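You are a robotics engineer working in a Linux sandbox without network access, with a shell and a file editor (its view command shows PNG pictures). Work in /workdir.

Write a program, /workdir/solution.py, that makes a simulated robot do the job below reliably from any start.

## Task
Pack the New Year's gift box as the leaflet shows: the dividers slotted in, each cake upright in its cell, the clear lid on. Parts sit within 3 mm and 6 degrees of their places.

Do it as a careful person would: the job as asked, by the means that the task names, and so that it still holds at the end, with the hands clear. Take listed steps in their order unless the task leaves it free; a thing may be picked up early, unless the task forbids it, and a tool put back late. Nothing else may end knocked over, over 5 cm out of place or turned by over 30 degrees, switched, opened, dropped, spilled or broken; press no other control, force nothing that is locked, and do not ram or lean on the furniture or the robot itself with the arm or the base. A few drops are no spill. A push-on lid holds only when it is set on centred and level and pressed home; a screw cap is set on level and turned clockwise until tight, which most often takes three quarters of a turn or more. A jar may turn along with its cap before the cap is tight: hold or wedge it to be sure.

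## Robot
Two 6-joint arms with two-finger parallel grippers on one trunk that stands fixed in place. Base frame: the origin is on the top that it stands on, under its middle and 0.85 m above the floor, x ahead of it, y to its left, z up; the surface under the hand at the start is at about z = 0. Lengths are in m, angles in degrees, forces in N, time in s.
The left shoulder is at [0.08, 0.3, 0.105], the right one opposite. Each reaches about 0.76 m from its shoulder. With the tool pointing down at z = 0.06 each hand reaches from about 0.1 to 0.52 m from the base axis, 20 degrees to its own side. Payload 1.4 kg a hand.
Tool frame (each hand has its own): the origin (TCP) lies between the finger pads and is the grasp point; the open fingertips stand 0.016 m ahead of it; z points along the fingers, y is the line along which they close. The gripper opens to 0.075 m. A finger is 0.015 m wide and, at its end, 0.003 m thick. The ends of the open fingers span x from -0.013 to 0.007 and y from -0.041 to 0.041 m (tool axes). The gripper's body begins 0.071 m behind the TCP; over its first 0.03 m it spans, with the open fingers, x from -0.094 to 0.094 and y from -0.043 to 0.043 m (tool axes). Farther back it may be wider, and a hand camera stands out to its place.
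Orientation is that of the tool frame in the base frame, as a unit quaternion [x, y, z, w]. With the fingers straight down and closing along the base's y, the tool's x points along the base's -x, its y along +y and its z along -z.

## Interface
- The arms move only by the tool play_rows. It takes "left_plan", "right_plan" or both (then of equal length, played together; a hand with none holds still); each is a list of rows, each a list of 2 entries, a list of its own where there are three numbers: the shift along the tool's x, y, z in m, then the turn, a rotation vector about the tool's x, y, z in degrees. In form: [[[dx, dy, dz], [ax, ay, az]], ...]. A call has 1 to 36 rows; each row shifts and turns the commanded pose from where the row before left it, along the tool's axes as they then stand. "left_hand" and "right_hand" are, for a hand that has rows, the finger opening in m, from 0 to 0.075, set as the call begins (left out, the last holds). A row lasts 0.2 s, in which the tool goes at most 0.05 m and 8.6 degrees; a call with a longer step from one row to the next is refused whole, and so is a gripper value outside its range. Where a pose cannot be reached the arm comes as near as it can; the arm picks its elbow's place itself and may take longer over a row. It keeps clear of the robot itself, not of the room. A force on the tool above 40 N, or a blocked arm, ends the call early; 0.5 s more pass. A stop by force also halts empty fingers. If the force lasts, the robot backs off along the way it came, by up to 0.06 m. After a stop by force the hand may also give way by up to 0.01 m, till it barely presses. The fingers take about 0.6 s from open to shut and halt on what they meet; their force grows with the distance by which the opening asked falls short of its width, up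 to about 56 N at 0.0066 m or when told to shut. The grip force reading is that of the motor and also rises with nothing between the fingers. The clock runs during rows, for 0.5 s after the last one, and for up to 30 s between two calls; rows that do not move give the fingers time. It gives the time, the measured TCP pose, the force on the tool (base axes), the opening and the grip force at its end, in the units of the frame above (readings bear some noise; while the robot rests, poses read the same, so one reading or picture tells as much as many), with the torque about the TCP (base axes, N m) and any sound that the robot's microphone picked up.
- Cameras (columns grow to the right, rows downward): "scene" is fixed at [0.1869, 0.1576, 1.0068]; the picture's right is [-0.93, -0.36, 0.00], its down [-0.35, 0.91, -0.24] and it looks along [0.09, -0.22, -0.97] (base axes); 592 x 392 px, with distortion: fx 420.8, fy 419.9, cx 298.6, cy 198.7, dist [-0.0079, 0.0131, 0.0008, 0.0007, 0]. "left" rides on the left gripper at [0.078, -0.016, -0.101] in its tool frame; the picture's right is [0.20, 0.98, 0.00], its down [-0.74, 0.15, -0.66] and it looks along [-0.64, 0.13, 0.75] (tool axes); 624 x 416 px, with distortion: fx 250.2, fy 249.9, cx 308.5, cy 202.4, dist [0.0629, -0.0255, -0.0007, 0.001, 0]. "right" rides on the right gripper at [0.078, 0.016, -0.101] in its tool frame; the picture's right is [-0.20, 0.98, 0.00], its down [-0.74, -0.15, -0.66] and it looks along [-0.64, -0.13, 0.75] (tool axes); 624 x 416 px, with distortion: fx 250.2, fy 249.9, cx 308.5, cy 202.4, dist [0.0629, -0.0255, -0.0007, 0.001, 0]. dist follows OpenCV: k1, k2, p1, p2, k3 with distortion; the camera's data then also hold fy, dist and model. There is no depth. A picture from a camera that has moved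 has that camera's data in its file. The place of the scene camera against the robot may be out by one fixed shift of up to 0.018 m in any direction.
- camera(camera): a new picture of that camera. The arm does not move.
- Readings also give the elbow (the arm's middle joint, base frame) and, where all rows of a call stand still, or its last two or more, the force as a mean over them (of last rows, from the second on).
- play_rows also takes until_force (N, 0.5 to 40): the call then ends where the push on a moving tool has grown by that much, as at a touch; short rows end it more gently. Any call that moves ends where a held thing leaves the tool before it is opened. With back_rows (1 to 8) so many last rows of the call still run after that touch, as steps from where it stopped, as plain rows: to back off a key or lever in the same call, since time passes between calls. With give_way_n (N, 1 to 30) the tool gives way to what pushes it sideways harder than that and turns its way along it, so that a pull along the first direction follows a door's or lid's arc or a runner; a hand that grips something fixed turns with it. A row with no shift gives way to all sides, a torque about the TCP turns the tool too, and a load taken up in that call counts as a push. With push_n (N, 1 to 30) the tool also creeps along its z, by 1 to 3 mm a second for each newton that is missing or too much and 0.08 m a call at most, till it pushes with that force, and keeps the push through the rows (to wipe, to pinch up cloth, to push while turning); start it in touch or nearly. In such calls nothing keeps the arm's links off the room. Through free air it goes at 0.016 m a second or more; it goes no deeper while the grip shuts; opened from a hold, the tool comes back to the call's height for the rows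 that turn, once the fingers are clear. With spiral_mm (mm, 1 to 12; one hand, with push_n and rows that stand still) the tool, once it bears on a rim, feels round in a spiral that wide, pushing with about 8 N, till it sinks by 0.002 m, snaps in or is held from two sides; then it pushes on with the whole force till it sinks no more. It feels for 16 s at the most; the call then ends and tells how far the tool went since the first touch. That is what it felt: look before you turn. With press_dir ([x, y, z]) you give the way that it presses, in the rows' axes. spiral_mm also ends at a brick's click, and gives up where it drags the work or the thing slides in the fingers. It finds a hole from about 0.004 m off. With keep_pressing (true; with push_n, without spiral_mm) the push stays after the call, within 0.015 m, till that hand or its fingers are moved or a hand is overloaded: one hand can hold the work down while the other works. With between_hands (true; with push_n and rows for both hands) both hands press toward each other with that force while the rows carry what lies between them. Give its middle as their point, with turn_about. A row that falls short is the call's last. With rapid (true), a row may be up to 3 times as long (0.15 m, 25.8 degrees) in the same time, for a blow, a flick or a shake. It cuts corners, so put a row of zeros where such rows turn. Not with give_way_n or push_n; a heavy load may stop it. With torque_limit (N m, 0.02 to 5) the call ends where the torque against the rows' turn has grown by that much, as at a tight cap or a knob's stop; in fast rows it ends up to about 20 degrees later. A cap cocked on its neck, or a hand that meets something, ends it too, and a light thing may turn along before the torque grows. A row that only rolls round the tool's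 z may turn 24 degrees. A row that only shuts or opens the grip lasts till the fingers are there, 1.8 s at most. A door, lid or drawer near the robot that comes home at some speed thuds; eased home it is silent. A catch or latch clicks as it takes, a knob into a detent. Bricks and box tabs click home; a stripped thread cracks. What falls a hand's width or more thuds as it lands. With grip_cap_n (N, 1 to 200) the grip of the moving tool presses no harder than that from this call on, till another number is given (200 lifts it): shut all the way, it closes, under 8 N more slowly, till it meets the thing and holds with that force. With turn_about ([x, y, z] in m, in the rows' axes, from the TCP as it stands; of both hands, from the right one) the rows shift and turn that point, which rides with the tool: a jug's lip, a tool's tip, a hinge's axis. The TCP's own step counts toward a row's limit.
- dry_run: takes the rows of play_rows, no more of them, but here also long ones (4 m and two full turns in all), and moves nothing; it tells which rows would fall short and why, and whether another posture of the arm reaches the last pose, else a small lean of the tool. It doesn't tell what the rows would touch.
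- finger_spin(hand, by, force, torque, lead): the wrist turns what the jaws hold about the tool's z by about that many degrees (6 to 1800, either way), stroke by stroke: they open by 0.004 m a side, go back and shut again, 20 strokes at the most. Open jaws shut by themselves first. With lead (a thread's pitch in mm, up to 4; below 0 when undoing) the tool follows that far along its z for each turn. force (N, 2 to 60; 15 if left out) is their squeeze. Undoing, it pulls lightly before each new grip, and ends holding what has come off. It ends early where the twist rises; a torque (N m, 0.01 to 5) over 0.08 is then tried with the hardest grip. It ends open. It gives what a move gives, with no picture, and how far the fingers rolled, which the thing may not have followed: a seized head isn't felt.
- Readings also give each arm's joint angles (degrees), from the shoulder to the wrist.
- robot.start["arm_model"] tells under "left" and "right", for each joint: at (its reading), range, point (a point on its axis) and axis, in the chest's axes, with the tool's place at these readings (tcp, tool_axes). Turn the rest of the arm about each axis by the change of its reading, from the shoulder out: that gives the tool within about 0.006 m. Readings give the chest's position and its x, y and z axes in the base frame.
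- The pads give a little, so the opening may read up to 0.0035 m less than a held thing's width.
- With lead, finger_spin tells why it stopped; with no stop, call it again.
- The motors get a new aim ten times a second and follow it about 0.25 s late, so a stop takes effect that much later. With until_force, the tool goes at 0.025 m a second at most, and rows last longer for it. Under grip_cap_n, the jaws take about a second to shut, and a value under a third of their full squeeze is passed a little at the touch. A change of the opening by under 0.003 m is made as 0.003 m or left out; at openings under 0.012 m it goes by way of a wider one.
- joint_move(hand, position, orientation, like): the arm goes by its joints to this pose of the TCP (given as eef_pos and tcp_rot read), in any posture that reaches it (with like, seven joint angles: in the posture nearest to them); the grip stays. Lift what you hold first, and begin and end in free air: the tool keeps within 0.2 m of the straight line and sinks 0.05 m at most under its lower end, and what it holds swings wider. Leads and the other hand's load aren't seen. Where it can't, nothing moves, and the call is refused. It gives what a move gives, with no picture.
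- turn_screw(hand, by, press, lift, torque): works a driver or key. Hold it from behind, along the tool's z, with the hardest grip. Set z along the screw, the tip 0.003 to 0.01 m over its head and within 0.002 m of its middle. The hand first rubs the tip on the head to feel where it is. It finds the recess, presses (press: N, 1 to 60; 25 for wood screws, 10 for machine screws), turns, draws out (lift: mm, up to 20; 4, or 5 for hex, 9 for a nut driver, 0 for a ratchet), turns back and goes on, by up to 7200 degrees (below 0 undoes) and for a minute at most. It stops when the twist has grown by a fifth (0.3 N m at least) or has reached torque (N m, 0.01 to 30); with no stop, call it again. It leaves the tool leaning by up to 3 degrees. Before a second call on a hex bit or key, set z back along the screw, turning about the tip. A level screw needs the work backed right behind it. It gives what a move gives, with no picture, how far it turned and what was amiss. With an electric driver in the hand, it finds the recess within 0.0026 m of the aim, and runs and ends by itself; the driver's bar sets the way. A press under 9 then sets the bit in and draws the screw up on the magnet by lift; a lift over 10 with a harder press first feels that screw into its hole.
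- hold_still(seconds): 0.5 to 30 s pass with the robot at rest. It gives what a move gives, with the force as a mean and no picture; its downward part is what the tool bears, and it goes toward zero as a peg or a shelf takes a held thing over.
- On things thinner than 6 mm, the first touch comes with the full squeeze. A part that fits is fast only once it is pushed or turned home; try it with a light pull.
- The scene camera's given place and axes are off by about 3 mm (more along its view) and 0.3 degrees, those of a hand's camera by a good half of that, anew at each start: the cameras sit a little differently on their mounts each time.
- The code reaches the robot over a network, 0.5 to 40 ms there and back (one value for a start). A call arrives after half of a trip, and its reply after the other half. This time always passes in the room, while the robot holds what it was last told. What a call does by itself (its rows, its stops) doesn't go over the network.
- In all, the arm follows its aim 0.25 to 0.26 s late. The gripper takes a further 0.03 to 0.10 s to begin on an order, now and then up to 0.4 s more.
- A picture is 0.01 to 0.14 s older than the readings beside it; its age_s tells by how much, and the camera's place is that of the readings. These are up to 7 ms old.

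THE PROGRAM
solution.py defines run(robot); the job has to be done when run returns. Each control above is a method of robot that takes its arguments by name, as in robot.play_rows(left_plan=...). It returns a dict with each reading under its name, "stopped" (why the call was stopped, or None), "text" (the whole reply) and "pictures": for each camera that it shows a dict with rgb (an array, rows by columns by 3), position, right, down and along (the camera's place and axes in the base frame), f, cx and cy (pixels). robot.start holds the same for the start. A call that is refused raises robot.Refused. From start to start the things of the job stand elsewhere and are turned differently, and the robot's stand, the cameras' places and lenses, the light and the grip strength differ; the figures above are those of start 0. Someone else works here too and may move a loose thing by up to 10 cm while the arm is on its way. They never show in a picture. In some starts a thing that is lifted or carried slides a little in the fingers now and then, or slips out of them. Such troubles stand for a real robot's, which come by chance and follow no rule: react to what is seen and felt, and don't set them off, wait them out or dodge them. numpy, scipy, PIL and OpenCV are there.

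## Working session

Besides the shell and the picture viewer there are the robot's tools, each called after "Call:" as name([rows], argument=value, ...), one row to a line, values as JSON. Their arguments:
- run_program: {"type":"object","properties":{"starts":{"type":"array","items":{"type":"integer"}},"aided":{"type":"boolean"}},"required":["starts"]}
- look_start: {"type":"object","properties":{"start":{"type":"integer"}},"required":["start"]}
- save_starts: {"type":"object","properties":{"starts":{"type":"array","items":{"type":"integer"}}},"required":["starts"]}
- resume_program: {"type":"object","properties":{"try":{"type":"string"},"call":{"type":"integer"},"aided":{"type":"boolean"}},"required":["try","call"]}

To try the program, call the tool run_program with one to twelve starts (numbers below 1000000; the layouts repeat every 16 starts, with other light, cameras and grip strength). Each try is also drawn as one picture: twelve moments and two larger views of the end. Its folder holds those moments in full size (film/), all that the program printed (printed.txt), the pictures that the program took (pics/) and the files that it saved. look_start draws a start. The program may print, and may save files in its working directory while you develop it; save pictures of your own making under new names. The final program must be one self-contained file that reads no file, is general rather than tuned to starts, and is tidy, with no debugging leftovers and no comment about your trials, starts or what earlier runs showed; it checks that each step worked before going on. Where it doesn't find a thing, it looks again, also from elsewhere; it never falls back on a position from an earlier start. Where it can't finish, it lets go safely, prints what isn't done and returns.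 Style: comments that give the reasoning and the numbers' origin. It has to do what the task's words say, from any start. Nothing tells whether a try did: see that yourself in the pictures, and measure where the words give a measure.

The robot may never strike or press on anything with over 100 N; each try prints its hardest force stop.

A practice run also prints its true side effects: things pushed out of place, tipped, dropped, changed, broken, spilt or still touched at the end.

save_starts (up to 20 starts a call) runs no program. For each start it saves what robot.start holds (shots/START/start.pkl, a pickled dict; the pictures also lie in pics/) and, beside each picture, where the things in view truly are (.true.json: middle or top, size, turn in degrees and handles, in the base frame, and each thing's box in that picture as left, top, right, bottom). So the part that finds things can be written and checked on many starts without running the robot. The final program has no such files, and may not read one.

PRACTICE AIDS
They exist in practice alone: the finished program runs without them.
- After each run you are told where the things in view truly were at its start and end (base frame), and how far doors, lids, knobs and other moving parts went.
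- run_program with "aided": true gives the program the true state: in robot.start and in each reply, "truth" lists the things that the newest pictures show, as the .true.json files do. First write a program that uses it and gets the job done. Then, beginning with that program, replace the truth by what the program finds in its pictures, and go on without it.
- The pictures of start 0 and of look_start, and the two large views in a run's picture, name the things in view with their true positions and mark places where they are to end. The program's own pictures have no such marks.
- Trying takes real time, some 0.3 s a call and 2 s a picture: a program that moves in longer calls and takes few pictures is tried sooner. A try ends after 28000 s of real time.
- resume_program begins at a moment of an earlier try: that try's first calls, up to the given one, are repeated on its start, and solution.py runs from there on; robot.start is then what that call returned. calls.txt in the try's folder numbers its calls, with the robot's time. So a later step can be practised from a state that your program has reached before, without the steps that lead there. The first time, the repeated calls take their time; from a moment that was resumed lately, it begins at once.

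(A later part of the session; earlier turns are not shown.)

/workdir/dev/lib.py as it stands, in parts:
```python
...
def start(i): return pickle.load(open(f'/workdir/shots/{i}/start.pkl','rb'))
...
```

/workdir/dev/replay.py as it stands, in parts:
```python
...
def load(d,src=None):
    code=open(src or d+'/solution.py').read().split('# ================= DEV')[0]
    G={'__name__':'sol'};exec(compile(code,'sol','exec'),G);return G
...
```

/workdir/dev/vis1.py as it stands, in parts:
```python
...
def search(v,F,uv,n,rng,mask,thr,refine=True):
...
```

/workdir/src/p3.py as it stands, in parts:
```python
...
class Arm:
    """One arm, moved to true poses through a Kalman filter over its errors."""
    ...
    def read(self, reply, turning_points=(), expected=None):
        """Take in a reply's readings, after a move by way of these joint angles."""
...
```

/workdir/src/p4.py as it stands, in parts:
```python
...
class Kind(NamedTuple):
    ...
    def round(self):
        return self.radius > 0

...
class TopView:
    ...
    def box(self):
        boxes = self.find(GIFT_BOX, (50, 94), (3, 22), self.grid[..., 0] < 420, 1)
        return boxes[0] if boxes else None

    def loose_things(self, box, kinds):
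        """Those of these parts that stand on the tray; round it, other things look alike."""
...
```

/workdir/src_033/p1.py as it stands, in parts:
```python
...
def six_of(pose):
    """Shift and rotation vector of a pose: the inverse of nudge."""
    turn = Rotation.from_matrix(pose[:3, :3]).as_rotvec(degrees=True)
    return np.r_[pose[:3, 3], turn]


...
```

View /workdir/v/a.png

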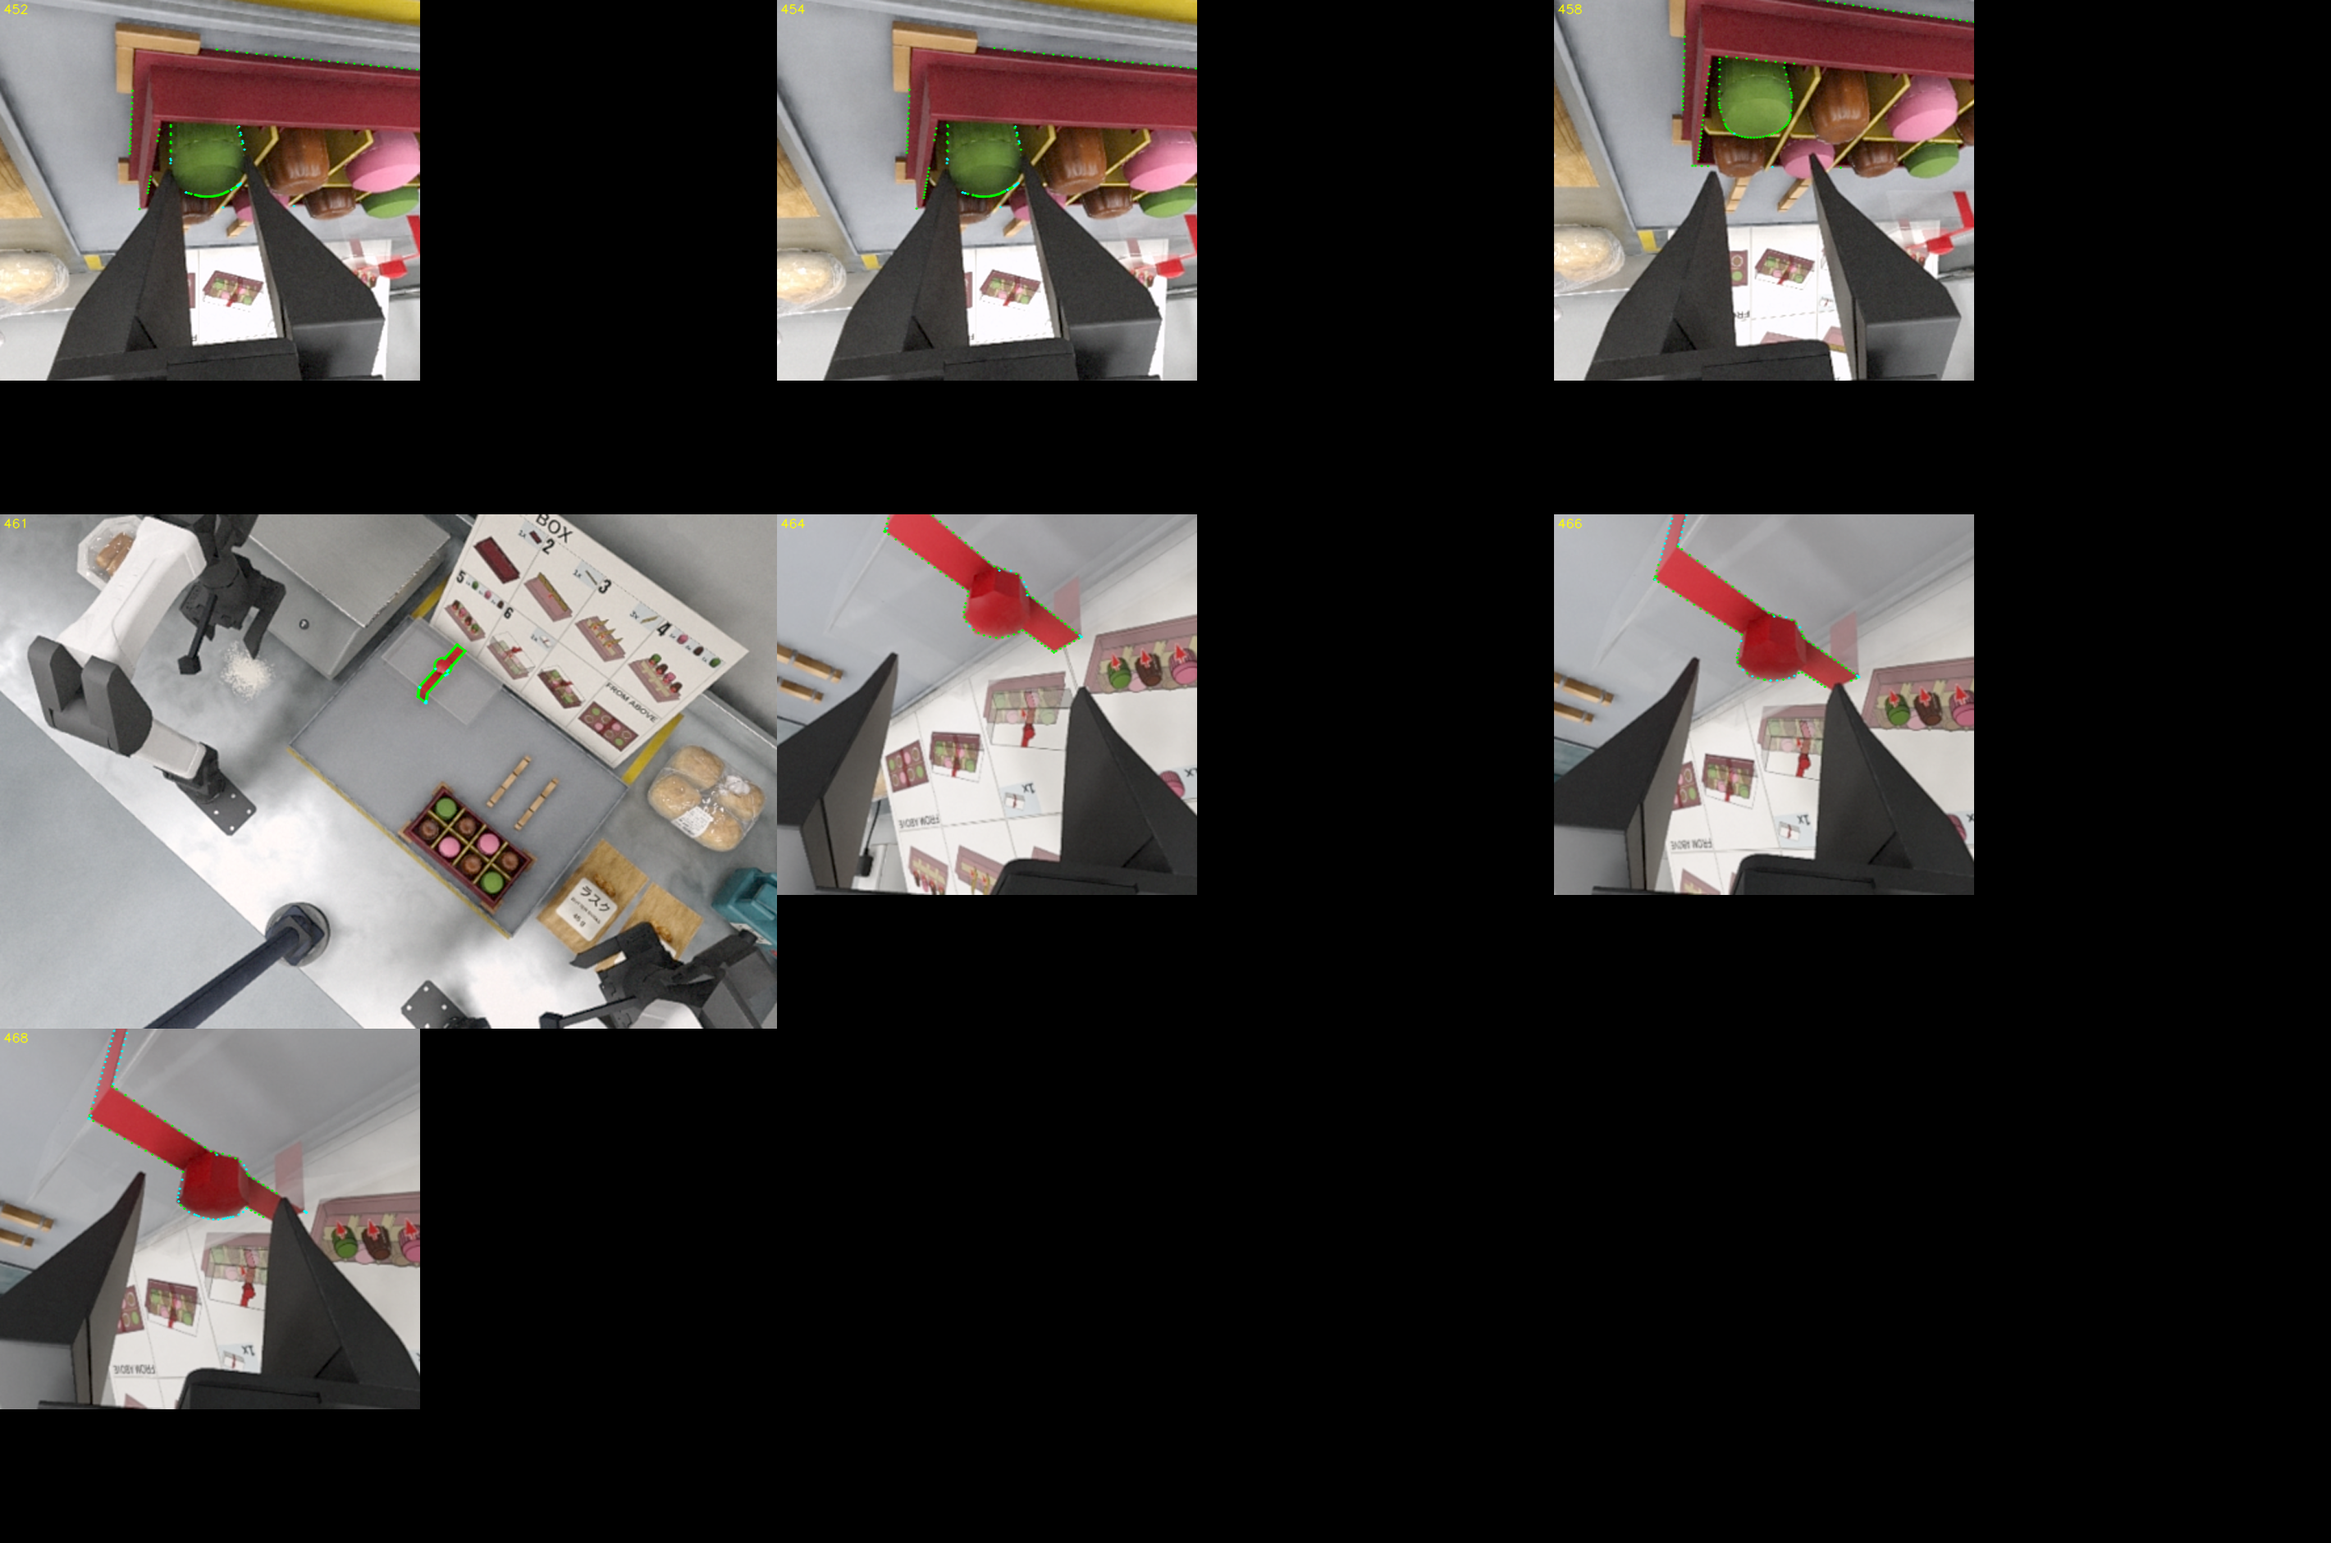

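Call:
save_starts(starts=[1000,1001,1002,1003,1004,1005,1006,1007,1008,1009,1010,1011,1012,1013,1014,1015,1016,1017,1018,1019])

```text
shots/1000: start.pkl, pics/000_scene.true.json, pics/000_right.true.json, pics/000_left.true.json
shots/1001: start.pkl, pics/000_scene.true.json, pics/000_right.true.json, pics/000_left.true.json
shots/1002: start.pkl, pics/000_scene.true.json, pics/000_right.true.json, pics/000_left.true.json
shots/1003: start.pkl, pics/000_scene.true.json, pics/000_right.true.json, pics/000_left.true.json
shots/1004: start.pkl, pics/000_scene.true.json, pics/000_right.true.json, pics/000_left.true.json
shots/1005: start.pkl, pics/000_scene.true.json, pics/000_right.true.json, pics/000_left.true.json
shots/1006: start.pkl, pics/000_scene.true.json, pics/000_right.true.json, pics/000_left.true.json
shots/1007: start.pkl, pics/000_scene.true.json, pics/000_right.true.json, pics/000_left.true.json
shots/1008: start.pkl, pics/000_scene.true.json, pics/000_right.true.json, pics/000_left.true.json
shots/1009: start.pkl, pics/000_scene.true.json, pics/000_right.true.json, pics/000_left.true.json
shots/1010: start.pkl, pics/000_scene.true.json, pics/000_right.true.json, pics/000_left.true.json
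shots/1011: start.pkl, pics/000_scene.true.json, pics/000_right.true.json, pics/000_left.true.json
shots/1012: start.pkl, pics/000_scene.true.json, pics/000_right.true.json, pics/000_left.true.json
shots/1013: start.pkl, pics/000_scene.true.json, pics/000_right.true.json, pics/000_left.true.json
shots/1014: start.pkl, pics/000_scene.true.json, pics/000_right.true.json, pics/000_left.true.json
shots/1015: start.pkl, pics/000_scene.true.json, pics/000_right.true.json, pics/000_left.true.json
shots/1016: start.pkl, pics/000_scene.true.json, pics/000_right.true.json, pics/000_left.true.json
shots/1017: start.pkl, pics/000_scene.true.json, pics/000_right.true.json, pics/000_left.true.json
shots/1018: start.pkl, pics/000_scene.true.json, pics/000_right.true.json, pics/000_left.true.json
shots/1019: start.pkl, pics/000_scene.true.json, pics/000_right.true.json, pics/000_left.true.json
```

Call:
save_starts(starts=[1020,1021,1022,1023,1024,1025,1026,1027,1028,1029,1030,1031,1032,1033,1034,1035,1036,1037,1038,1039])

```text
shots/1020: start.pkl, pics/000_scene.true.json, pics/000_right.true.json, pics/000_left.true.json
shots/1021: start.pkl, pics/000_scene.true.json, pics/000_right.true.json, pics/000_left.true.json
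shots/1022: start.pkl, pics/000_scene.true.json, pics/000_right.true.json, pics/000_left.true.json
shots/1023: start.pkl, pics/000_scene.true.json, pics/000_right.true.json, pics/000_left.true.json
shots/1024: start.pkl, pics/000_scene.true.json, pics/000_right.true.json, pics/000_left.true.json
shots/1025: start.pkl, pics/000_scene.true.json, pics/000_right.true.json, pics/000_left.true.json
shots/1026: start.pkl, pics/000_scene.true.json, pics/000_right.true.json, pics/000_left.true.json
shots/1027: start.pkl, pics/000_scene.true.json, pics/000_right.true.json, pics/000_left.true.json
shots/1028: start.pkl, pics/000_scene.true.json, pics/000_right.true.json, pics/000_left.true.json
shots/1029: start.pkl, pics/000_scene.true.json, pics/000_right.true.json, pics/000_left.true.json
shots/1030: start.pkl, pics/000_scene.true.json, pics/000_right.true.json, pics/000_left.true.json
shots/1031: start.pkl, pics/000_scene.true.json, pics/000_right.true.json, pics/000_left.true.json
shots/1032: start.pkl, pics/000_scene.true.json, pics/000_right.true.json, pics/000_left.true.json
shots/1033: start.pkl, pics/000_scene.true.json, pics/000_right.true.json, pics/000_left.true.json
shots/1034: start.pkl, pics/000_scene.true.json, pics/000_right.true.json, pics/000_left.true.json
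shots/1035: start.pkl, pics/000_scene.true.json, pics/000_right.true.json, pics/000_left.true.json
shots/1036: start.pkl, pics/000_scene.true.json, pics/000_right.true.json, pics/000_left.true.json
shots/1037: start.pkl, pics/000_scene.true.json, pics/000_right.true.json, pics/000_left.true.json
shots/1038: start.pkl, pics/000_scene.true.json, pics/000_right.true.json, pics/000_left.true.json
shots/1039: start.pkl, pics/000_scene.true.json, pics/000_right.true.json, pics/000_left.true.json
```

```bash
cd /workdir; df -h . | tail -1; du -sh runs shots
```

```text
/dev/vda        252G  5.3G   76G   7% /
2.9G	runs
181M	shots
```

Call:
save_starts(starts=[1040,1041,1042,1043,1044,1045,1046,1047,1048,1049,1050,1051,1052,1053,1054,1055,1056,1057,1058,1059])

```text
shots/1040: start.pkl, pics/000_scene.true.json, pics/000_right.true.json, pics/000_left.true.json
shots/1041: start.pkl, pics/000_scene.true.json, pics/000_right.true.json, pics/000_left.true.json
shots/1042: start.pkl, pics/000_scene.true.json, pics/000_right.true.json, pics/000_left.true.json
shots/1043: start.pkl, pics/000_scene.true.json, pics/000_right.true.json, pics/000_left.true.json
shots/1044: start.pkl, pics/000_scene.true.json, pics/000_right.true.json, pics/000_left.true.json
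shots/1045: start.pkl, pics/000_scene.true.json, pics/000_right.true.json, pics/000_left.true.json
shots/1046: start.pkl, pics/000_scene.true.json, pics/000_right.true.json, pics/000_left.true.json
shots/1047: start.pkl, pics/000_scene.true.json, pics/000_right.true.json, pics/000_left.true.json
shots/1048: start.pkl, pics/000_scene.true.json, pics/000_right.true.json, pics/000_left.true.json
shots/1049: start.pkl, pics/000_scene.true.json, pics/000_right.true.json, pics/000_left.true.json
shots/1050: start.pkl, pics/000_scene.true.json, pics/000_right.true.json, pics/000_left.true.json
shots/1051: start.pkl, pics/000_scene.true.json, pics/000_right.true.json, pics/000_left.true.json
shots/1052: start.pkl, pics/000_scene.true.json, pics/000_right.true.json, pics/000_left.true.json
shots/1053: start.pkl, pics/000_scene.true.json, pics/000_right.true.json, pics/000_left.true.json
shots/1054: start.pkl, pics/000_scene.true.json, pics/000_right.true.json, pics/000_left.true.json
shots/1055: start.pkl, pics/000_scene.true.json, pics/000_right.true.json, pics/000_left.true.json
shots/1056: start.pkl, pics/000_scene.true.json, pics/000_right.true.json, pics/000_left.true.json
shots/1057: start.pkl, pics/000_scene.true.json, pics/000_right.true.json, pics/000_left.true.json
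shots/1058: start.pkl, pics/000_scene.true.json, pics/000_right.true.json, pics/000_left.true.json
shots/1059: start.pkl, pics/000_scene.true.json, pics/000_right.true.json, pics/000_left.true.json
```

Call:
save_starts(starts=[1060,1061,1062,1063,1064,1065,1066,1067,1068,1069,1070,1071,1072,1073,1074,1075,1076,1077,1078,1079])

```text
shots/1060: start.pkl, pics/000_scene.true.json, pics/000_right.true.json, pics/000_left.true.json
shots/1061: start.pkl, pics/000_scene.true.json, pics/000_right.true.json, pics/000_left.true.json
shots/1062: start.pkl, pics/000_scene.true.json, pics/000_right.true.json, pics/000_left.true.json
shots/1063: start.pkl, pics/000_scene.true.json, pics/000_right.true.json, pics/000_left.true.json
shots/1064: start.pkl, pics/000_scene.true.json, pics/000_right.true.json, pics/000_left.true.json
shots/1065: start.pkl, pics/000_scene.true.json, pics/000_right.true.json, pics/000_left.true.json
shots/1066: start.pkl, pics/000_scene.true.json, pics/000_right.true.json, pics/000_left.true.json
shots/1067: start.pkl, pics/000_scene.true.json, pics/000_right.true.json, pics/000_left.true.json
shots/1068: start.pkl, pics/000_scene.true.json, pics/000_right.true.json, pics/000_left.true.json
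shots/1069: start.pkl, pics/000_scene.true.json, pics/000_right.true.json, pics/000_left.true.json
shots/1070: start.pkl, pics/000_scene.true.json, pics/000_right.true.json, pics/000_left.true.json
shots/1071: start.pkl, pics/000_scene.true.json, pics/000_right.true.json, pics/000_left.true.json
shots/1072: start.pkl, pics/000_scene.true.json, pics/000_right.true.json, pics/000_left.true.json
shots/1073: start.pkl, pics/000_scene.true.json, pics/000_right.true.json, pics/000_left.true.json
shots/1074: start.pkl, pics/000_scene.true.json, pics/000_right.true.json, pics/000_left.true.json
shots/1075: start.pkl, pics/000_scene.true.json, pics/000_right.true.json, pics/000_left.true.json
shots/1076: start.pkl, pics/000_scene.true.json, pics/000_right.true.json, pics/000_left.true.json
shots/1077: start.pkl, pics/000_scene.true.json, pics/000_right.true.json, pics/000_left.true.json
shots/1078: start.pkl, pics/000_scene.true.json, pics/000_right.true.json, pics/000_left.true.json
shots/1079: start.pkl, pics/000_scene.true.json, pics/000_right.true.json, pics/000_left.true.json
```

Call:
save_starts(starts=[1080,1081,1082,1083,1084,1085,1086,1087,1088,1089,1090,1091,1092,1093,1094,1095,1096,1097,1098,1099])

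```text
shots/1080: start.pkl, pics/000_scene.true.json, pics/000_right.true.json, pics/000_left.true.json
shots/1081: start.pkl, pics/000_scene.true.json, pics/000_right.true.json, pics/000_left.true.json
shots/1082: start.pkl, pics/000_scene.true.json, pics/000_right.true.json, pics/000_left.true.json
shots/1083: start.pkl, pics/000_scene.true.json, pics/000_right.true.json, pics/000_left.true.json
shots/1084: start.pkl, pics/000_scene.true.json, pics/000_right.true.json, pics/000_left.true.json
shots/1085: start.pkl, pics/000_scene.true.json, pics/000_right.true.json, pics/000_left.true.json
shots/1086: start.pkl, pics/000_scene.true.json, pics/000_right.true.json, pics/000_left.true.json
shots/1087: start.pkl, pics/000_scene.true.json, pics/000_right.true.json, pics/000_left.true.json
shots/1088: start.pkl, pics/000_scene.true.json, pics/000_right.true.json, pics/000_left.true.json
shots/1089: start.pkl, pics/000_scene.true.json, pics/000_right.true.json, pics/000_left.true.json
shots/1090: start.pkl, pics/000_scene.true.json, pics/000_right.true.json, pics/000_left.true.json
shots/1091: start.pkl, pics/000_scene.true.json, pics/000_right.true.json, pics/000_left.true.json
shots/1092: start.pkl, pics/000_scene.true.json, pics/000_right.true.json, pics/000_left.true.json
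shots/1093: start.pkl, pics/000_scene.true.json, pics/000_right.true.json, pics/000_left.true.json
shots/1094: start.pkl, pics/000_scene.true.json, pics/000_right.true.json, pics/000_left.true.json
shots/1095: start.pkl, pics/000_scene.true.json, pics/000_right.true.json, pics/000_left.true.json
shots/1096: start.pkl, pics/000_scene.true.json, pics/000_right.true.json, pics/000_left.true.json
shots/1097: start.pkl, pics/000_scene.true.json, pics/000_right.true.json, pics/000_left.true.json
shots/1098: start.pkl, pics/000_scene.true.json, pics/000_right.true.json, pics/000_left.true.json
shots/1099: start.pkl, pics/000_scene.true.json, pics/000_right.true.json, pics/000_left.true.json
```

Call:
save_starts(starts=[1100,1101,1102,1103,1104,1105,1106,1107,1108,1109,1110,1111,1112,1113,1114,1115,1116,1117,1118,1119])

```text
shots/1100: start.pkl, pics/000_scene.true.json, pics/000_right.true.json, pics/000_left.true.json
shots/1101: start.pkl, pics/000_scene.true.json, pics/000_right.true.json, pics/000_left.true.json
shots/1102: start.pkl, pics/000_scene.true.json, pics/000_right.true.json, pics/000_left.true.json
shots/1103: start.pkl, pics/000_scene.true.json, pics/000_right.true.json, pics/000_left.true.json
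shots/1104: start.pkl, pics/000_scene.true.json, pics/000_right.true.json, pics/000_left.true.json
shots/1105: start.pkl, pics/000_scene.true.json, pics/000_right.true.json, pics/000_left.true.json
shots/1106: start.pkl, pics/000_scene.true.json, pics/000_right.true.json, pics/000_left.true.json
shots/1107: start.pkl, pics/000_scene.true.json, pics/000_right.true.json, pics/000_left.true.json
shots/1108: start.pkl, pics/000_scene.true.json, pics/000_right.true.json, pics/000_left.true.json
shots/1109: start.pkl, pics/000_scene.true.json, pics/000_right.true.json, pics/000_left.true.json
shots/1110: start.pkl, pics/000_scene.true.json, pics/000_right.true.json, pics/000_left.true.json
shots/1111: start.pkl, pics/000_scene.true.json, pics/000_right.true.json, pics/000_left.true.json
shots/1112: start.pkl, pics/000_scene.true.json, pics/000_right.true.json, pics/000_left.true.json
shots/1113: start.pkl, pics/000_scene.true.json, pics/000_right.true.json, pics/000_left.true.json
shots/1114: start.pkl, pics/000_scene.true.json, pics/000_right.true.json, pics/000_left.true.json
shots/1115: start.pkl, pics/000_scene.true.json, pics/000_right.true.json, pics/000_left.true.json
shots/1116: start.pkl, pics/000_scene.true.json, pics/000_right.true.json, pics/000_left.true.json
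shots/1117: start.pkl, pics/000_scene.true.json, pics/000_right.true.json, pics/000_left.true.json
shots/1118: start.pkl, pics/000_scene.true.json, pics/000_right.true.json, pics/000_left.true.json
shots/1119: start.pkl, pics/000_scene.true.json, pics/000_right.true.json, pics/000_left.true.json
```

Call:
save_starts(starts=[1120,1121,1122,1123,1124,1125,1126,1127,1128,1129,1130,1131,1132,1133,1134,1135,1136,1137,1138,1139])

```text
shots/1120: start.pkl, pics/000_scene.true.json, pics/000_right.true.json, pics/000_left.true.json
shots/1121: start.pkl, pics/000_scene.true.json, pics/000_right.true.json, pics/000_left.true.json
shots/1122: start.pkl, pics/000_scene.true.json, pics/000_right.true.json, pics/000_left.true.json
shots/1123: start.pkl, pics/000_scene.true.json, pics/000_right.true.json, pics/000_left.true.json
shots/1124: start.pkl, pics/000_scene.true.json, pics/000_right.true.json, pics/000_left.true.json
shots/1125: start.pkl, pics/000_scene.true.json, pics/000_right.true.json, pics/000_left.true.json
shots/1126: start.pkl, pics/000_scene.true.json, pics/000_right.true.json, pics/000_left.true.json
shots/1127: start.pkl, pics/000_scene.true.json, pics/000_right.true.json, pics/000_left.true.json
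shots/1128: start.pkl, pics/000_scene.true.json, pics/000_right.true.json, pics/000_left.true.json
shots/1129: start.pkl, pics/000_scene.true.json, pics/000_right.true.json, pics/000_left.true.json
shots/1130: start.pkl, pics/000_scene.true.json, pics/000_right.true.json, pics/000_left.true.json
shots/1131: start.pkl, pics/000_scene.true.json, pics/000_right.true.json, pics/000_left.true.json
shots/1132: start.pkl, pics/000_scene.true.json, pics/000_right.true.json, pics/000_left.true.json
shots/1133: start.pkl, pics/000_scene.true.json, pics/000_right.true.json, pics/000_left.true.json
shots/1134: start.pkl, pics/000_scene.true.json, pics/000_right.true.json, pics/000_left.true.json
shots/1135: start.pkl, pics/000_scene.true.json, pics/000_right.true.json, pics/000_left.true.json
shots/1136: start.pkl, pics/000_scene.true.json, pics/000_right.true.json, pics/000_left.true.json
shots/1137: start.pkl, pics/000_scene.true.json, pics/000_right.true.json, pics/000_left.true.json
shots/1138: start.pkl, pics/000_scene.true.json, pics/000_right.true.json, pics/000_left.true.json
shots/1139: start.pkl, pics/000_scene.true.json, pics/000_right.true.json, pics/000_left.true.json
```

Call:
save_starts(starts=[1140,1141,1142,1143,1144,1145,1146,1147,1148,1149,1150,1151,1152,1153,1154,1155,1156,1157,1158,1159])

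```text
shots/1140: start.pkl, pics/000_scene.true.json, pics/000_right.true.json, pics/000_left.true.json
shots/1141: start.pkl, pics/000_scene.true.json, pics/000_right.true.json, pics/000_left.true.json
shots/1142: start.pkl, pics/000_scene.true.json, pics/000_right.true.json, pics/000_left.true.json
shots/1143: start.pkl, pics/000_scene.true.json, pics/000_right.true.json, pics/000_left.true.json
shots/1144: start.pkl, pics/000_scene.true.json, pics/000_right.true.json, pics/000_left.true.json
shots/1145: start.pkl, pics/000_scene.true.json, pics/000_right.true.json, pics/000_left.true.json
shots/1146: start.pkl, pics/000_scene.true.json, pics/000_right.true.json, pics/000_left.true.json
shots/1147: start.pkl, pics/000_scene.true.json, pics/000_right.true.json, pics/000_left.true.json
shots/1148: start.pkl, pics/000_scene.true.json, pics/000_right.true.json, pics/000_left.true.json
shots/1149: start.pkl, pics/000_scene.true.json, pics/000_right.true.json, pics/000_left.true.json
shots/1150: start.pkl, pics/000_scene.true.json, pics/000_right.true.json, pics/000_left.true.json
shots/1151: start.pkl, pics/000_scene.true.json, pics/000_right.true.json, pics/000_left.true.json
shots/1152: start.pkl, pics/000_scene.true.json, pics/000_right.true.json, pics/000_left.true.json
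shots/1153: start.pkl, pics/000_scene.true.json, pics/000_right.true.json, pics/000_left.true.json
shots/1154: start.pkl, pics/000_scene.true.json, pics/000_right.true.json, pics/000_left.true.json
shots/1155: start.pkl, pics/000_scene.true.json, pics/000_right.true.json, pics/000_left.true.json
shots/1156: start.pkl, pics/000_scene.true.json, pics/000_right.true.json, pics/000_left.true.json
shots/1157: start.pkl, pics/000_scene.true.json, pics/000_right.true.json, pics/000_left.true.json
shots/1158: start.pkl, pics/000_scene.true.json, pics/000_right.true.json, pics/000_left.true.json
shots/1159: start.pkl, pics/000_scene.true.json, pics/000_right.true.json, pics/000_left.true.json
```

```bash
cd /workdir; cat > dev/cams.py <<'E'
import pickle,glob,numpy as np,re
np.set_printoptions(precision=2,suppress=True,linewidth=200)
D={}
for f in glob.glob('shots/*/start.pkl'): D[int(f.split('/')[1])]=pickle.load(open(f,'rb'))['pictures']['scene']
for f in glob.glob('runs/*/log.pkl'):
    n=int(re.search(r'start(\d+)',f).group(1))
    if n not in D:
        try: D[n]=pickle.load(open(f,'rb'))[0]['pictures']['scene']
        except Exception: pass
print(len(D))
def el(p):
    v=np.array(p['position'])-(.38,0,0);return np.degrees(np.arctan2(v[2],np.hypot(*v[:2]))),np.linalg.norm(v)
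for n,p in sorted(D.items(),key=lambda e:el(e[1])):
    e,d=el(p)
    if e<63 or abs(d-1.02)>.06: print(n,np.array(p['position']),'f%.0f el %.0f d %.2f'%(p['f'],e,d))
E
python3 dev/cams.py
```

```text
214
202 [-0.71 -1.15  0.52] f525 el 18 d 1.67
1000 [-0.32  1.36  0.68] f525 el 24 d 1.67
1016 [-0.3  -1.12  1.15] f525 el 41 d 1.74
7 [-0.18 -0.32  0.76] f525 el 50 d 1.00
1038 [-0.09 -0.44  0.79] f525 el 51 d 1.02
1083 [-0.09  0.02  0.61] f234 el 52 d 0.77
1115 [-0.07  0.02  0.63] f284 el 55 d 0.78
1001 [-0.   -0.33  1.27] f525 el 68 d 1.37
1136 [-0.08  0.24  1.29] f525 el 68 d 1.39
1013 [-0.12 -0.03  1.28] f525 el 68 d 1.37
1141 [-0.12  0.1   1.28] f525 el 68 d 1.37
1097 [-0.1   0.07  1.29] f525 el 69 d 1.37
1088 [-0.   0.3  1.3] f525 el 70 d 1.39
1020 [-0.1  -0.03  1.3 ] f525 el 70 d 1.38
1076 [-0.09 -0.03  1.28] f525 el 70 d 1.36
116 [ 0.02 -0.27  1.28] f525 el 71 d 1.36
1022 [-0.05 -0.14  1.32] f525 el 71 d 1.39
1067 [-0.    0.15  1.31] f525 el 73 d 1.37
1073 [0.02 0.06 1.34] f525 el 75 d 1.39
```

```bash
cd /workdir; python3 - <<'E'
from PIL import Image
ims=[Image.open(f'shots/{n}/pics/000_scene.png') for n in (1000,1016,1038,1083,1115,1141)]
W=Image.new('RGB',(ims[0].width*3,ims[0].height*2))
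for i,m in enumerate(ims): W.paste(m,(i%3*m.width,i//3*m.height))
W.save('v/a.png')
E
```

```text
(no output)
```

View /workdir/v/a.png

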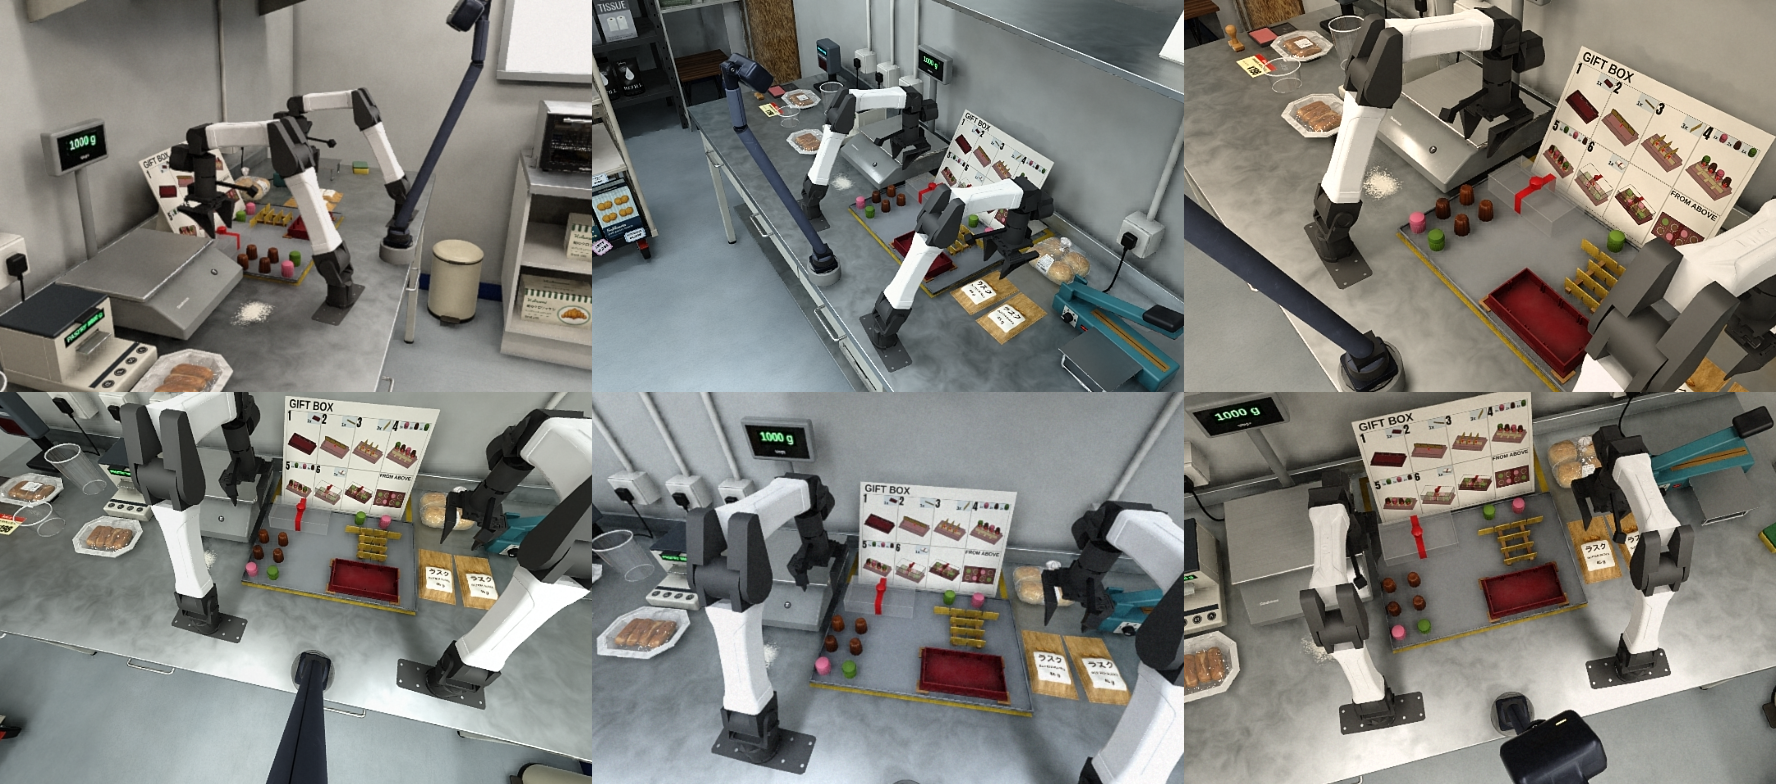

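```bash
cd /workdir; ls dev; cat shots/1000/pics/000_right.true.json | head -c 900; echo; cat > dev/scene_all.py <<'E'
"""scene_all.py [starts]: score TopView on saved starts"""
import pickle,glob,json,sys,numpy as np
from multiprocessing import Pool
np.set_printoptions(precision=1,suppress=True,linewidth=200)
G={};exec(''.join(open(f'/workdir/src/p{i}.py').read() for i in range(1,6)),G)
G['cv2'].setNumThreads(1)
def truth(n):
    T=[]
    for c in('scene','right','left'):
        d=json.load(open(f'/workdir/shots/{n}/pics/000_{c}.true.json'))
        for t in (d if isinstance(d,list) else d['things']):
            if 'centre' in t and not any(u['name']==t['name'] and u['centre']==t['centre'] for u in T): T.append(t)
    return T
def true_box(T):
    b=[t for t in T if t['name']=='gift box']
    if b: return G['upright']((1000*b[0]['centre'][0],1000*b[0]['centre'][1],11),b[0]['yaw']+90)
    b=[t for t in T if t['name']=='long divider'][0]
    return G['upright']((1000*b['centre'][0],1000*b['centre'][1],11),b['yaw']+90)@G['rigid']((-181,14,0))
def one(n):
    s=pickle.load(open(f'/workdir/shots/{n}/start.pkl','rb'));T=truth(n);B=true_box(T)
    v=G['TopView'](G['Picture'](s['pictures']['scene']));b=v.box()
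    if b is None: return n,None,'no box',[]
    e=G['six_of'](G['inverse'](B)@b.pose)[[0,1,5]]
    things=v.loose_things(b,[k for k,_ in G['STEPS']]);out=[];E=[]
    for t in things:
        q=G['moved'](G['inverse'](b.pose),t.place)[:2]
        c=[G['moved'](G['inverse'](B),1000*np.array(u['centre']))[:2] for u in T if t.kind.name in u['name']]
        d=min([np.linalg.norm(x-q) for x in c] or [999]);E.append(d)
        if d>6: out.append('%s%s off %.0f'%(t.kind.name[:5],q.round(),d))
    miss=[k for k,_ in G['STEPS']]
    for t in things: miss.remove(t.kind)
    return n,e,' '.join(out+['-'+k.name[:5] for k in miss]),E
if __name__=='__main__':
    N=[int(a) for a in sys.argv[1:]] or sorted(int(f.split('/')[-2]) for f in glob.glob('/workdir/shots/*/start.pkl'))
    R=Pool(2).map(one,N)
    for n,e,t,E in R:
        if t or abs(e[2])>1 or np.hypot(*e[:2])>22: print(n,e,t)
    print(len(R),'box',np.percentile(abs(np.array([r[1] for r in R if r[1] is not None])),[50,90,100],axis=0).T,'things',np.percentile(sum([r[3] for r in R],[]),[50,90,99]))
E
time python3 dev/scene_all.py
```

```text
a3.py
a4.py
acc.py
acc2.py
boxfit.py
boxfit2.py
boxfit3.py
cakeset.py
cams.py
ce.py
check.py
cs.py
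dome.py
e2.py
e3.py
errs.pkl
exp_pinch.py
exp_pinch2.py
fing.pkl
fing.py
fing2.py
frame.py
gp.py
grips.py
hook_back.py
hook_lid.py
jl.py
jl2.py
jl3.py
kin.py
lib.py
lidset.py
lk.py
mkexp.sh
moves.py
offs.py
pinches.py
plan.py
regress.py
replay.py
seq.py
seq2.py
showexp.py
showexp2.py
slides.py
slides2.py
sv.py
sv2.py
sv3.py
t.py
t2.py
t3.py
t4.py
t5.py
t6.py
trims.py
vis0.py
vis1.py
{"time_s": 0.0, "things": [{"name": "long divider", "centre": [0.48, -0.06, 0.025], "size": [0.174, 0.002, 0.027], "yaw": -83.0, "tilt": 0, "foot_top_z": [0.011, 0.038], "box": [475, 126, 643, 187]}, {"name": "short divider", "centre": [0.448, -0.064, 0.025], "size": [0.086, 0.002, 0.027], "yaw": -83.0, "tilt": 0, "foot_top_z": [0.011, 0.038], "box": [535, 97, 642, 140]}, {"name": "short divider", "centre": [0.417, -0.068, 0.025], "size": [0.086, 0.002, 0.027], "yaw": -83.0, "tilt": 0, "foot_top_z": [0.011, 0.038], "box": [543, 56, 642, 101]}, {"name": "short divider", "centre": [0.385, -0.072, 0.025], "size": [0.086, 0.002, 0.027], "yaw": -83.0, "tilt": 0, "foot_top_z": [0.011, 0.038], "box": [552, 12, 640, 55]}, {"name": "green tea cake", "centre": [0.234, 0.188, 0.03], "size": [0.033, 0.033, 0.038], "yaw": 7.0, "tilt": 0, "foot_top_z": [0.011, 0.049]}, {"name": "canele", "centre": [0.
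6 [ 4.  10.6  1.1] straw[-33. 330.] off 7 canel[ 32. 330.] off 6
7 [-6.7  5.1  0.4] long [183.   0.] off 14 -straw
8 [-8.3 -4.4  0.4] straw[-34. 331.] off 7
15 [12.9 -5.5  0.7] canel[ 96. 328.] off 6 canel[ 32. 328.] off 6
1000 None no box
1007 [ -3.1 -13.1   0.1] green[-36. 266.] off 6 straw[-36. 330.] off 7 canel[ 94. 330.] off 6 canel[ 29. 266.] off 6 canel[ 29. 331.] off 7
1010 [13.9  3.6 -0. ] straw[239. -54.] off 9
1013 [-5.7 -2.4  1. ] 
1016 None no box
1018 [  6.6 -13.2   0.4] straw[-31. 329.] off 6 canel[ 99. 265.] off 6
1023 [11.3  0.6  0.8] green[-33. 267.] off 8 straw[-33. 331.] off 8 canel[ 32. 267.] off 8 canel[ 97. 266.] off 7 canel[ 32. 331.] off 8 canel[ 97. 330.] off 8
1025 [ 6.1 -9.3  1.1] straw[-28. 329.] off 7 canel[ 37. 328.] off 7 canel[101. 326.] off 6
1027 [14.8 -9.7  0.2] straw[236. -51.] off 6
1030 [-4.9  1.4  1.1] 
1033 [ 0.3 12.2  0.6] short[119. -19.] off 6 green[233.  25.] off 6 straw[232. -56.] off 7
1038 [-2.8  6.6 -0.4] long [183.  61.] off 75 short[151.  11.] off 25 -straw
1040 [  7.1 -10.7   0.6] green[-29. 265.] off 6 straw[-28. 328.] off 7 canel[101. 325.] off 7 canel[ 37. 327.] off 7 -straw
1041 [-2.2  5.1 -1.3] lid[198. 231.] off 7 green[-40. 260.] off 7 straw[-42. 324.] off 9 canel[ 86. 328.] off 9 canel[ 88. 264.] off 7 canel[ 24. 263.] off 7 canel[ 22. 326.] off 9
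1045 [12.3 -2.4  0.9] lid[208. 222.] off 7 straw[-27. 325.] off 7 canel[101. 323.] off 7 canel[ 37. 324.] off 7
1046 [16.9  0.6  0.6] lid[207. 232.] off 8 green[-32. 269.] off 8 straw[-33. 333.] off 9 canel[ 98. 332.] off 8 canel[ 98. 269.] off 8 canel[ 33. 269.] off 8 canel[ 33. 333.] off 9
1048 [-9.8  3.8  1.5] lid[208. 221.] off 7 green[231.  25.] off 6 straw[-26. 325.] off 7 straw[231. -56.] off 7 canel[102. 323.] off 7 canel[101. 259.] off 6 canel[ 38. 324.] off 7
1050 [ 3.  -2.8  0.6] canel[ 34. 328.] off 6
1051 [-4.6  0.5  0.5] straw[-33. 329.] off 6
1060 [-0.7 -6.6  0.9] straw[-30. 329.] off 7 canel[ 35. 328.] off 7 canel[100. 327.] off 7
1064 [ 0.9  6.5 -1.2] lid[198. 234.] off 10 green[230.  38.] off 7 green[-41. 266.] off 9 straw[-43. 333.] off 13 straw[234. -43.] off 7 canel[ 87. 333.] off 12 canel[ 89. 269.] off 10 canel[ 24. 267.] off 9 canel[ 23. 331.] off 11
1066 [-0.6  0.7  1.4] green[-29. 264.] off 6 straw[-28. 327.] off 6 canel[100. 324.] off 6 canel[ 36. 326.] off 7
1067 [ 6.  -6.8  0.7] straw[-30. 326.] off 6 canel[ 34. 325.] off 6 canel[ 99. 325.] off 6
1070 [ 3.2 -3.2 -0.2] short[ 86. -19.] off 6
1073 [ 8.1 -0.3  0.3] straw[-28. 330.] off 8
1083 [15.4  7.7  0.4] lid[209. 230.] off 9 long [188. -14.] off 7 short[121.  26.] off 41 green[-33. 266.] off 7 green[238.  31.] off 8 straw[-34. 331.] off 8 straw[239. -50.] off 8 canel[ 31. 330.] off 7 canel[ 32. 267.] off 7 canel[ 97. 267.] off 7 canel[ 97. 331.] off 8 -short
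1084 [17.6  0.5  1.1] lid[209. 221.] off 7 straw[-25. 327.] off 6 straw[231. -56.] off 7 canel[102. 260.] off 6 canel[104. 323.] off 7 canel[ 40. 325.] off 6
1095 [  0.8 -14.1   0. ] lid[195. 227.] off 7
1096 [-5.9  3.7 -0.3] canel[ 30. 331.] off 6
1103 [14.7 -9.6  1.6] lid[210. 226.] off 9 green[-27. 268.] off 12 straw[-27. 332.] off 13 canel[102. 265.] off 11 canel[103. 328.] off 12 canel[ 37. 267.] off 11 canel[ 38. 330.] off 12
1105 [8.9 7.8 1.9] lid[210. 220.] off 9 green[-25. 264.] off 8 green[232.  24.] off 7 straw[-24. 328.] off 10 straw[230. -57.] off 8 canel[103. 260.] off 8 canel[ 41. 326.] off 10 canel[ 39. 262.] off 7 canel[105. 324.] off 10
1108 [-0.9 -8.2  1.1] lid[208. 222.] off 8 short[152. -19.] off 6 green[-28. 263.] off 6 green[233.  26.] off 6 straw[-27. 326.] off 8 straw[234. -56.] off 7 canel[101. 261.] off 6 canel[102. 324.] off 8 canel[ 36. 262.] off 6 canel[ 37. 325.] off 8
1115 [-9.3  1.8  0.2] lid[184. 225.] off 17 -short
1117 [8.5 9.5 1.4] lid[211. 223.] off 7 green[-26. 267.] off 7 straw[-25. 331.] off 8 straw[232. -55.] off 6 canel[103. 263.] off 7 canel[ 40. 328.] off 8 canel[ 38. 265.] off 6 canel[104. 327.] off 9
1118 [10.5 -8.6 -1.1] green[-37. 263.] off 7 straw[-37. 332.] off 9 canel[ 92. 328.] off 7 canel[ 27. 327.] off 7
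1123 [5.4 1.3 0.9] lid[208. 225.] off 6 green[-28. 266.] off 7 straw[-28. 329.] off 7 canel[100. 264.] off 6 canel[101. 326.] off 7 canel[ 36. 265.] off 6 canel[ 37. 328.] off 8
1126 [ 4.2 11.2  1. ] lid[209. 222.] off 8 long [183. -20.] off 6 green[-27. 263.] off 7 green[234.  26.] off 6 straw[-27. 326.] off 9 straw[233. -56.] off 8 canel[101. 261.] off 8 canel[103. 324.] off 10 canel[ 37. 262.] off 8 canel[ 38. 326.] off 8
1127 [-5.1  1.4  1.1] 
1129 [  0.8 -13.   -0.3] straw[-33. 332.] off 6 canel[ 32. 332.] off 7
1131 [10.4  0.6  0.8] straw[-31. 328.] off 7 canel[ 34. 328.] off 7
1135 [  5.8 -11.8   1.8] lid[207. 224.] off 7 green[-30. 264.] off 7 straw[-29. 327.] off 8 canel[ 99. 262.] off 7 canel[ 35. 263.] off 7 canel[ 36. 326.] off 8 canel[100. 325.] off 9
1140 [12.7  0.8 -0.8] green[-41. 260.] off 7 straw[-42. 324.] off 8 canel[ 24. 262.] off 6 canel[ 23. 325.] off 7 canel[ 87. 326.] off 6
1142 [-8.  -0.8 -0. ] straw[-36. 332.] off 7
1143 [9.  9.4 0.8] lid[208. 224.] off 6 straw[233. -54.] off 6
1153 [-2.2 -9.7  0.2] straw[-29. 329.] off 6
1157 [9.4 7.5 1. ] straw[-29. 330.] off 7 canel[ 36. 329.] off 8 canel[101. 327.] off 7
176 box [[ 6.  13.6 20.2]
 [ 6.8 11.7 17.2]
 [ 0.3  1.   1.9]] things [2.9 5.7 9.1]
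real	3m43.060s
user	6m15.384s
sys	0m24.741s
```

```bash
cd /workdir; cat dev/hook_lid.py | head -30; cat > dev/cover.py <<'E'
import pickle,numpy as np,sys
sys.path.insert(0,'/workdir/dev')
from scene_all import *
globals().update({k:v for k,v in G.items() if not k.startswith('__')})
class R: pass
def arms(n):
    r=R();r.start=pickle.load(open(f'/workdir/shots/{n}/start.pkl','rb'));return r,[Arm(r,'right'),Arm(r,'left')]
if __name__=='__main__':
    r,A=arms(1000);print(A[0].limits,A[0].home,A[0].pivots)
    B=np.array([six_of(true_box(truth(n)))[[0,1,5]] for n in range(1000,1160)]);print(B.min(0),B.max(0));print(B[:16].T)
    print(np.array([pickle.load(open(f'/workdir/shots/{n}/start.pkl','rb'))['right_eef_pos'] for n in range(1000,1016)]).T*1000)
E
python3 dev/cover.py
```

```text
STEPS.insert(0, STEPS.pop())
_step = Job.step
def _once(self, kind, slot):
    _step(self, kind, slot)
    for arm in self.arms: self.park(arm)
    raise Unfinished("lid only")
Job.step = _once
[[-148.  -88.    2.  -88.    2. -118.]
 [ 173.  118.  175.   88.  178.  118.]] [ 0.5 25.5 73.6 81.6 89.3  0.8] [[  60.2 -299.8   63.9]
 [  80.2 -299.6  104.8]
 [ 193.7 -298.5  343.2]
 [ 445.1 -296.2  363.8]
 [ 483.6 -295.8  289.3]
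 [ 443.7 -295.8  254.5]]
[ 261. -180.  -11.] [298.6 -68.2   7. ]
[[ 298.6  296.5  291.5  288.5  261.1  264.1  289.6  294.5  261.   262.5  270.9  269.9  294.5  295.5  261.7  269.7]
 [ -68.2  -90.8 -103.5  -84.5 -153.  -144.   -71.2  -82.7 -180.  -145.2 -139.3 -141.3 -102.5  -88.7 -152.9 -139.9]
 [   7.     5.     3.     3.    -7.    -7.     7.     4.   -11.    -6.    -5.    -5.     3.     4.    -8.    -8. ]]
[[ 397.8  397.5  397.1  396.6  397.6  399.3  397.2  397.6  397.8  397.5  397.9  397.   397.8  397.1  397.3  397.9]
 [-294.2 -294.3 -293.7 -293.8 -294.4 -294.9 -293.5 -294.2 -294.1 -293.9 -294.3 -293.7 -293.9 -294.  -294.  -293.7]
 [ 124.3  124.8  124.1  124.5  124.1  126.9  124.7  124.6  123.9  124.6  124.3  124.3  124.5  124.9  124.   124.1]]
```

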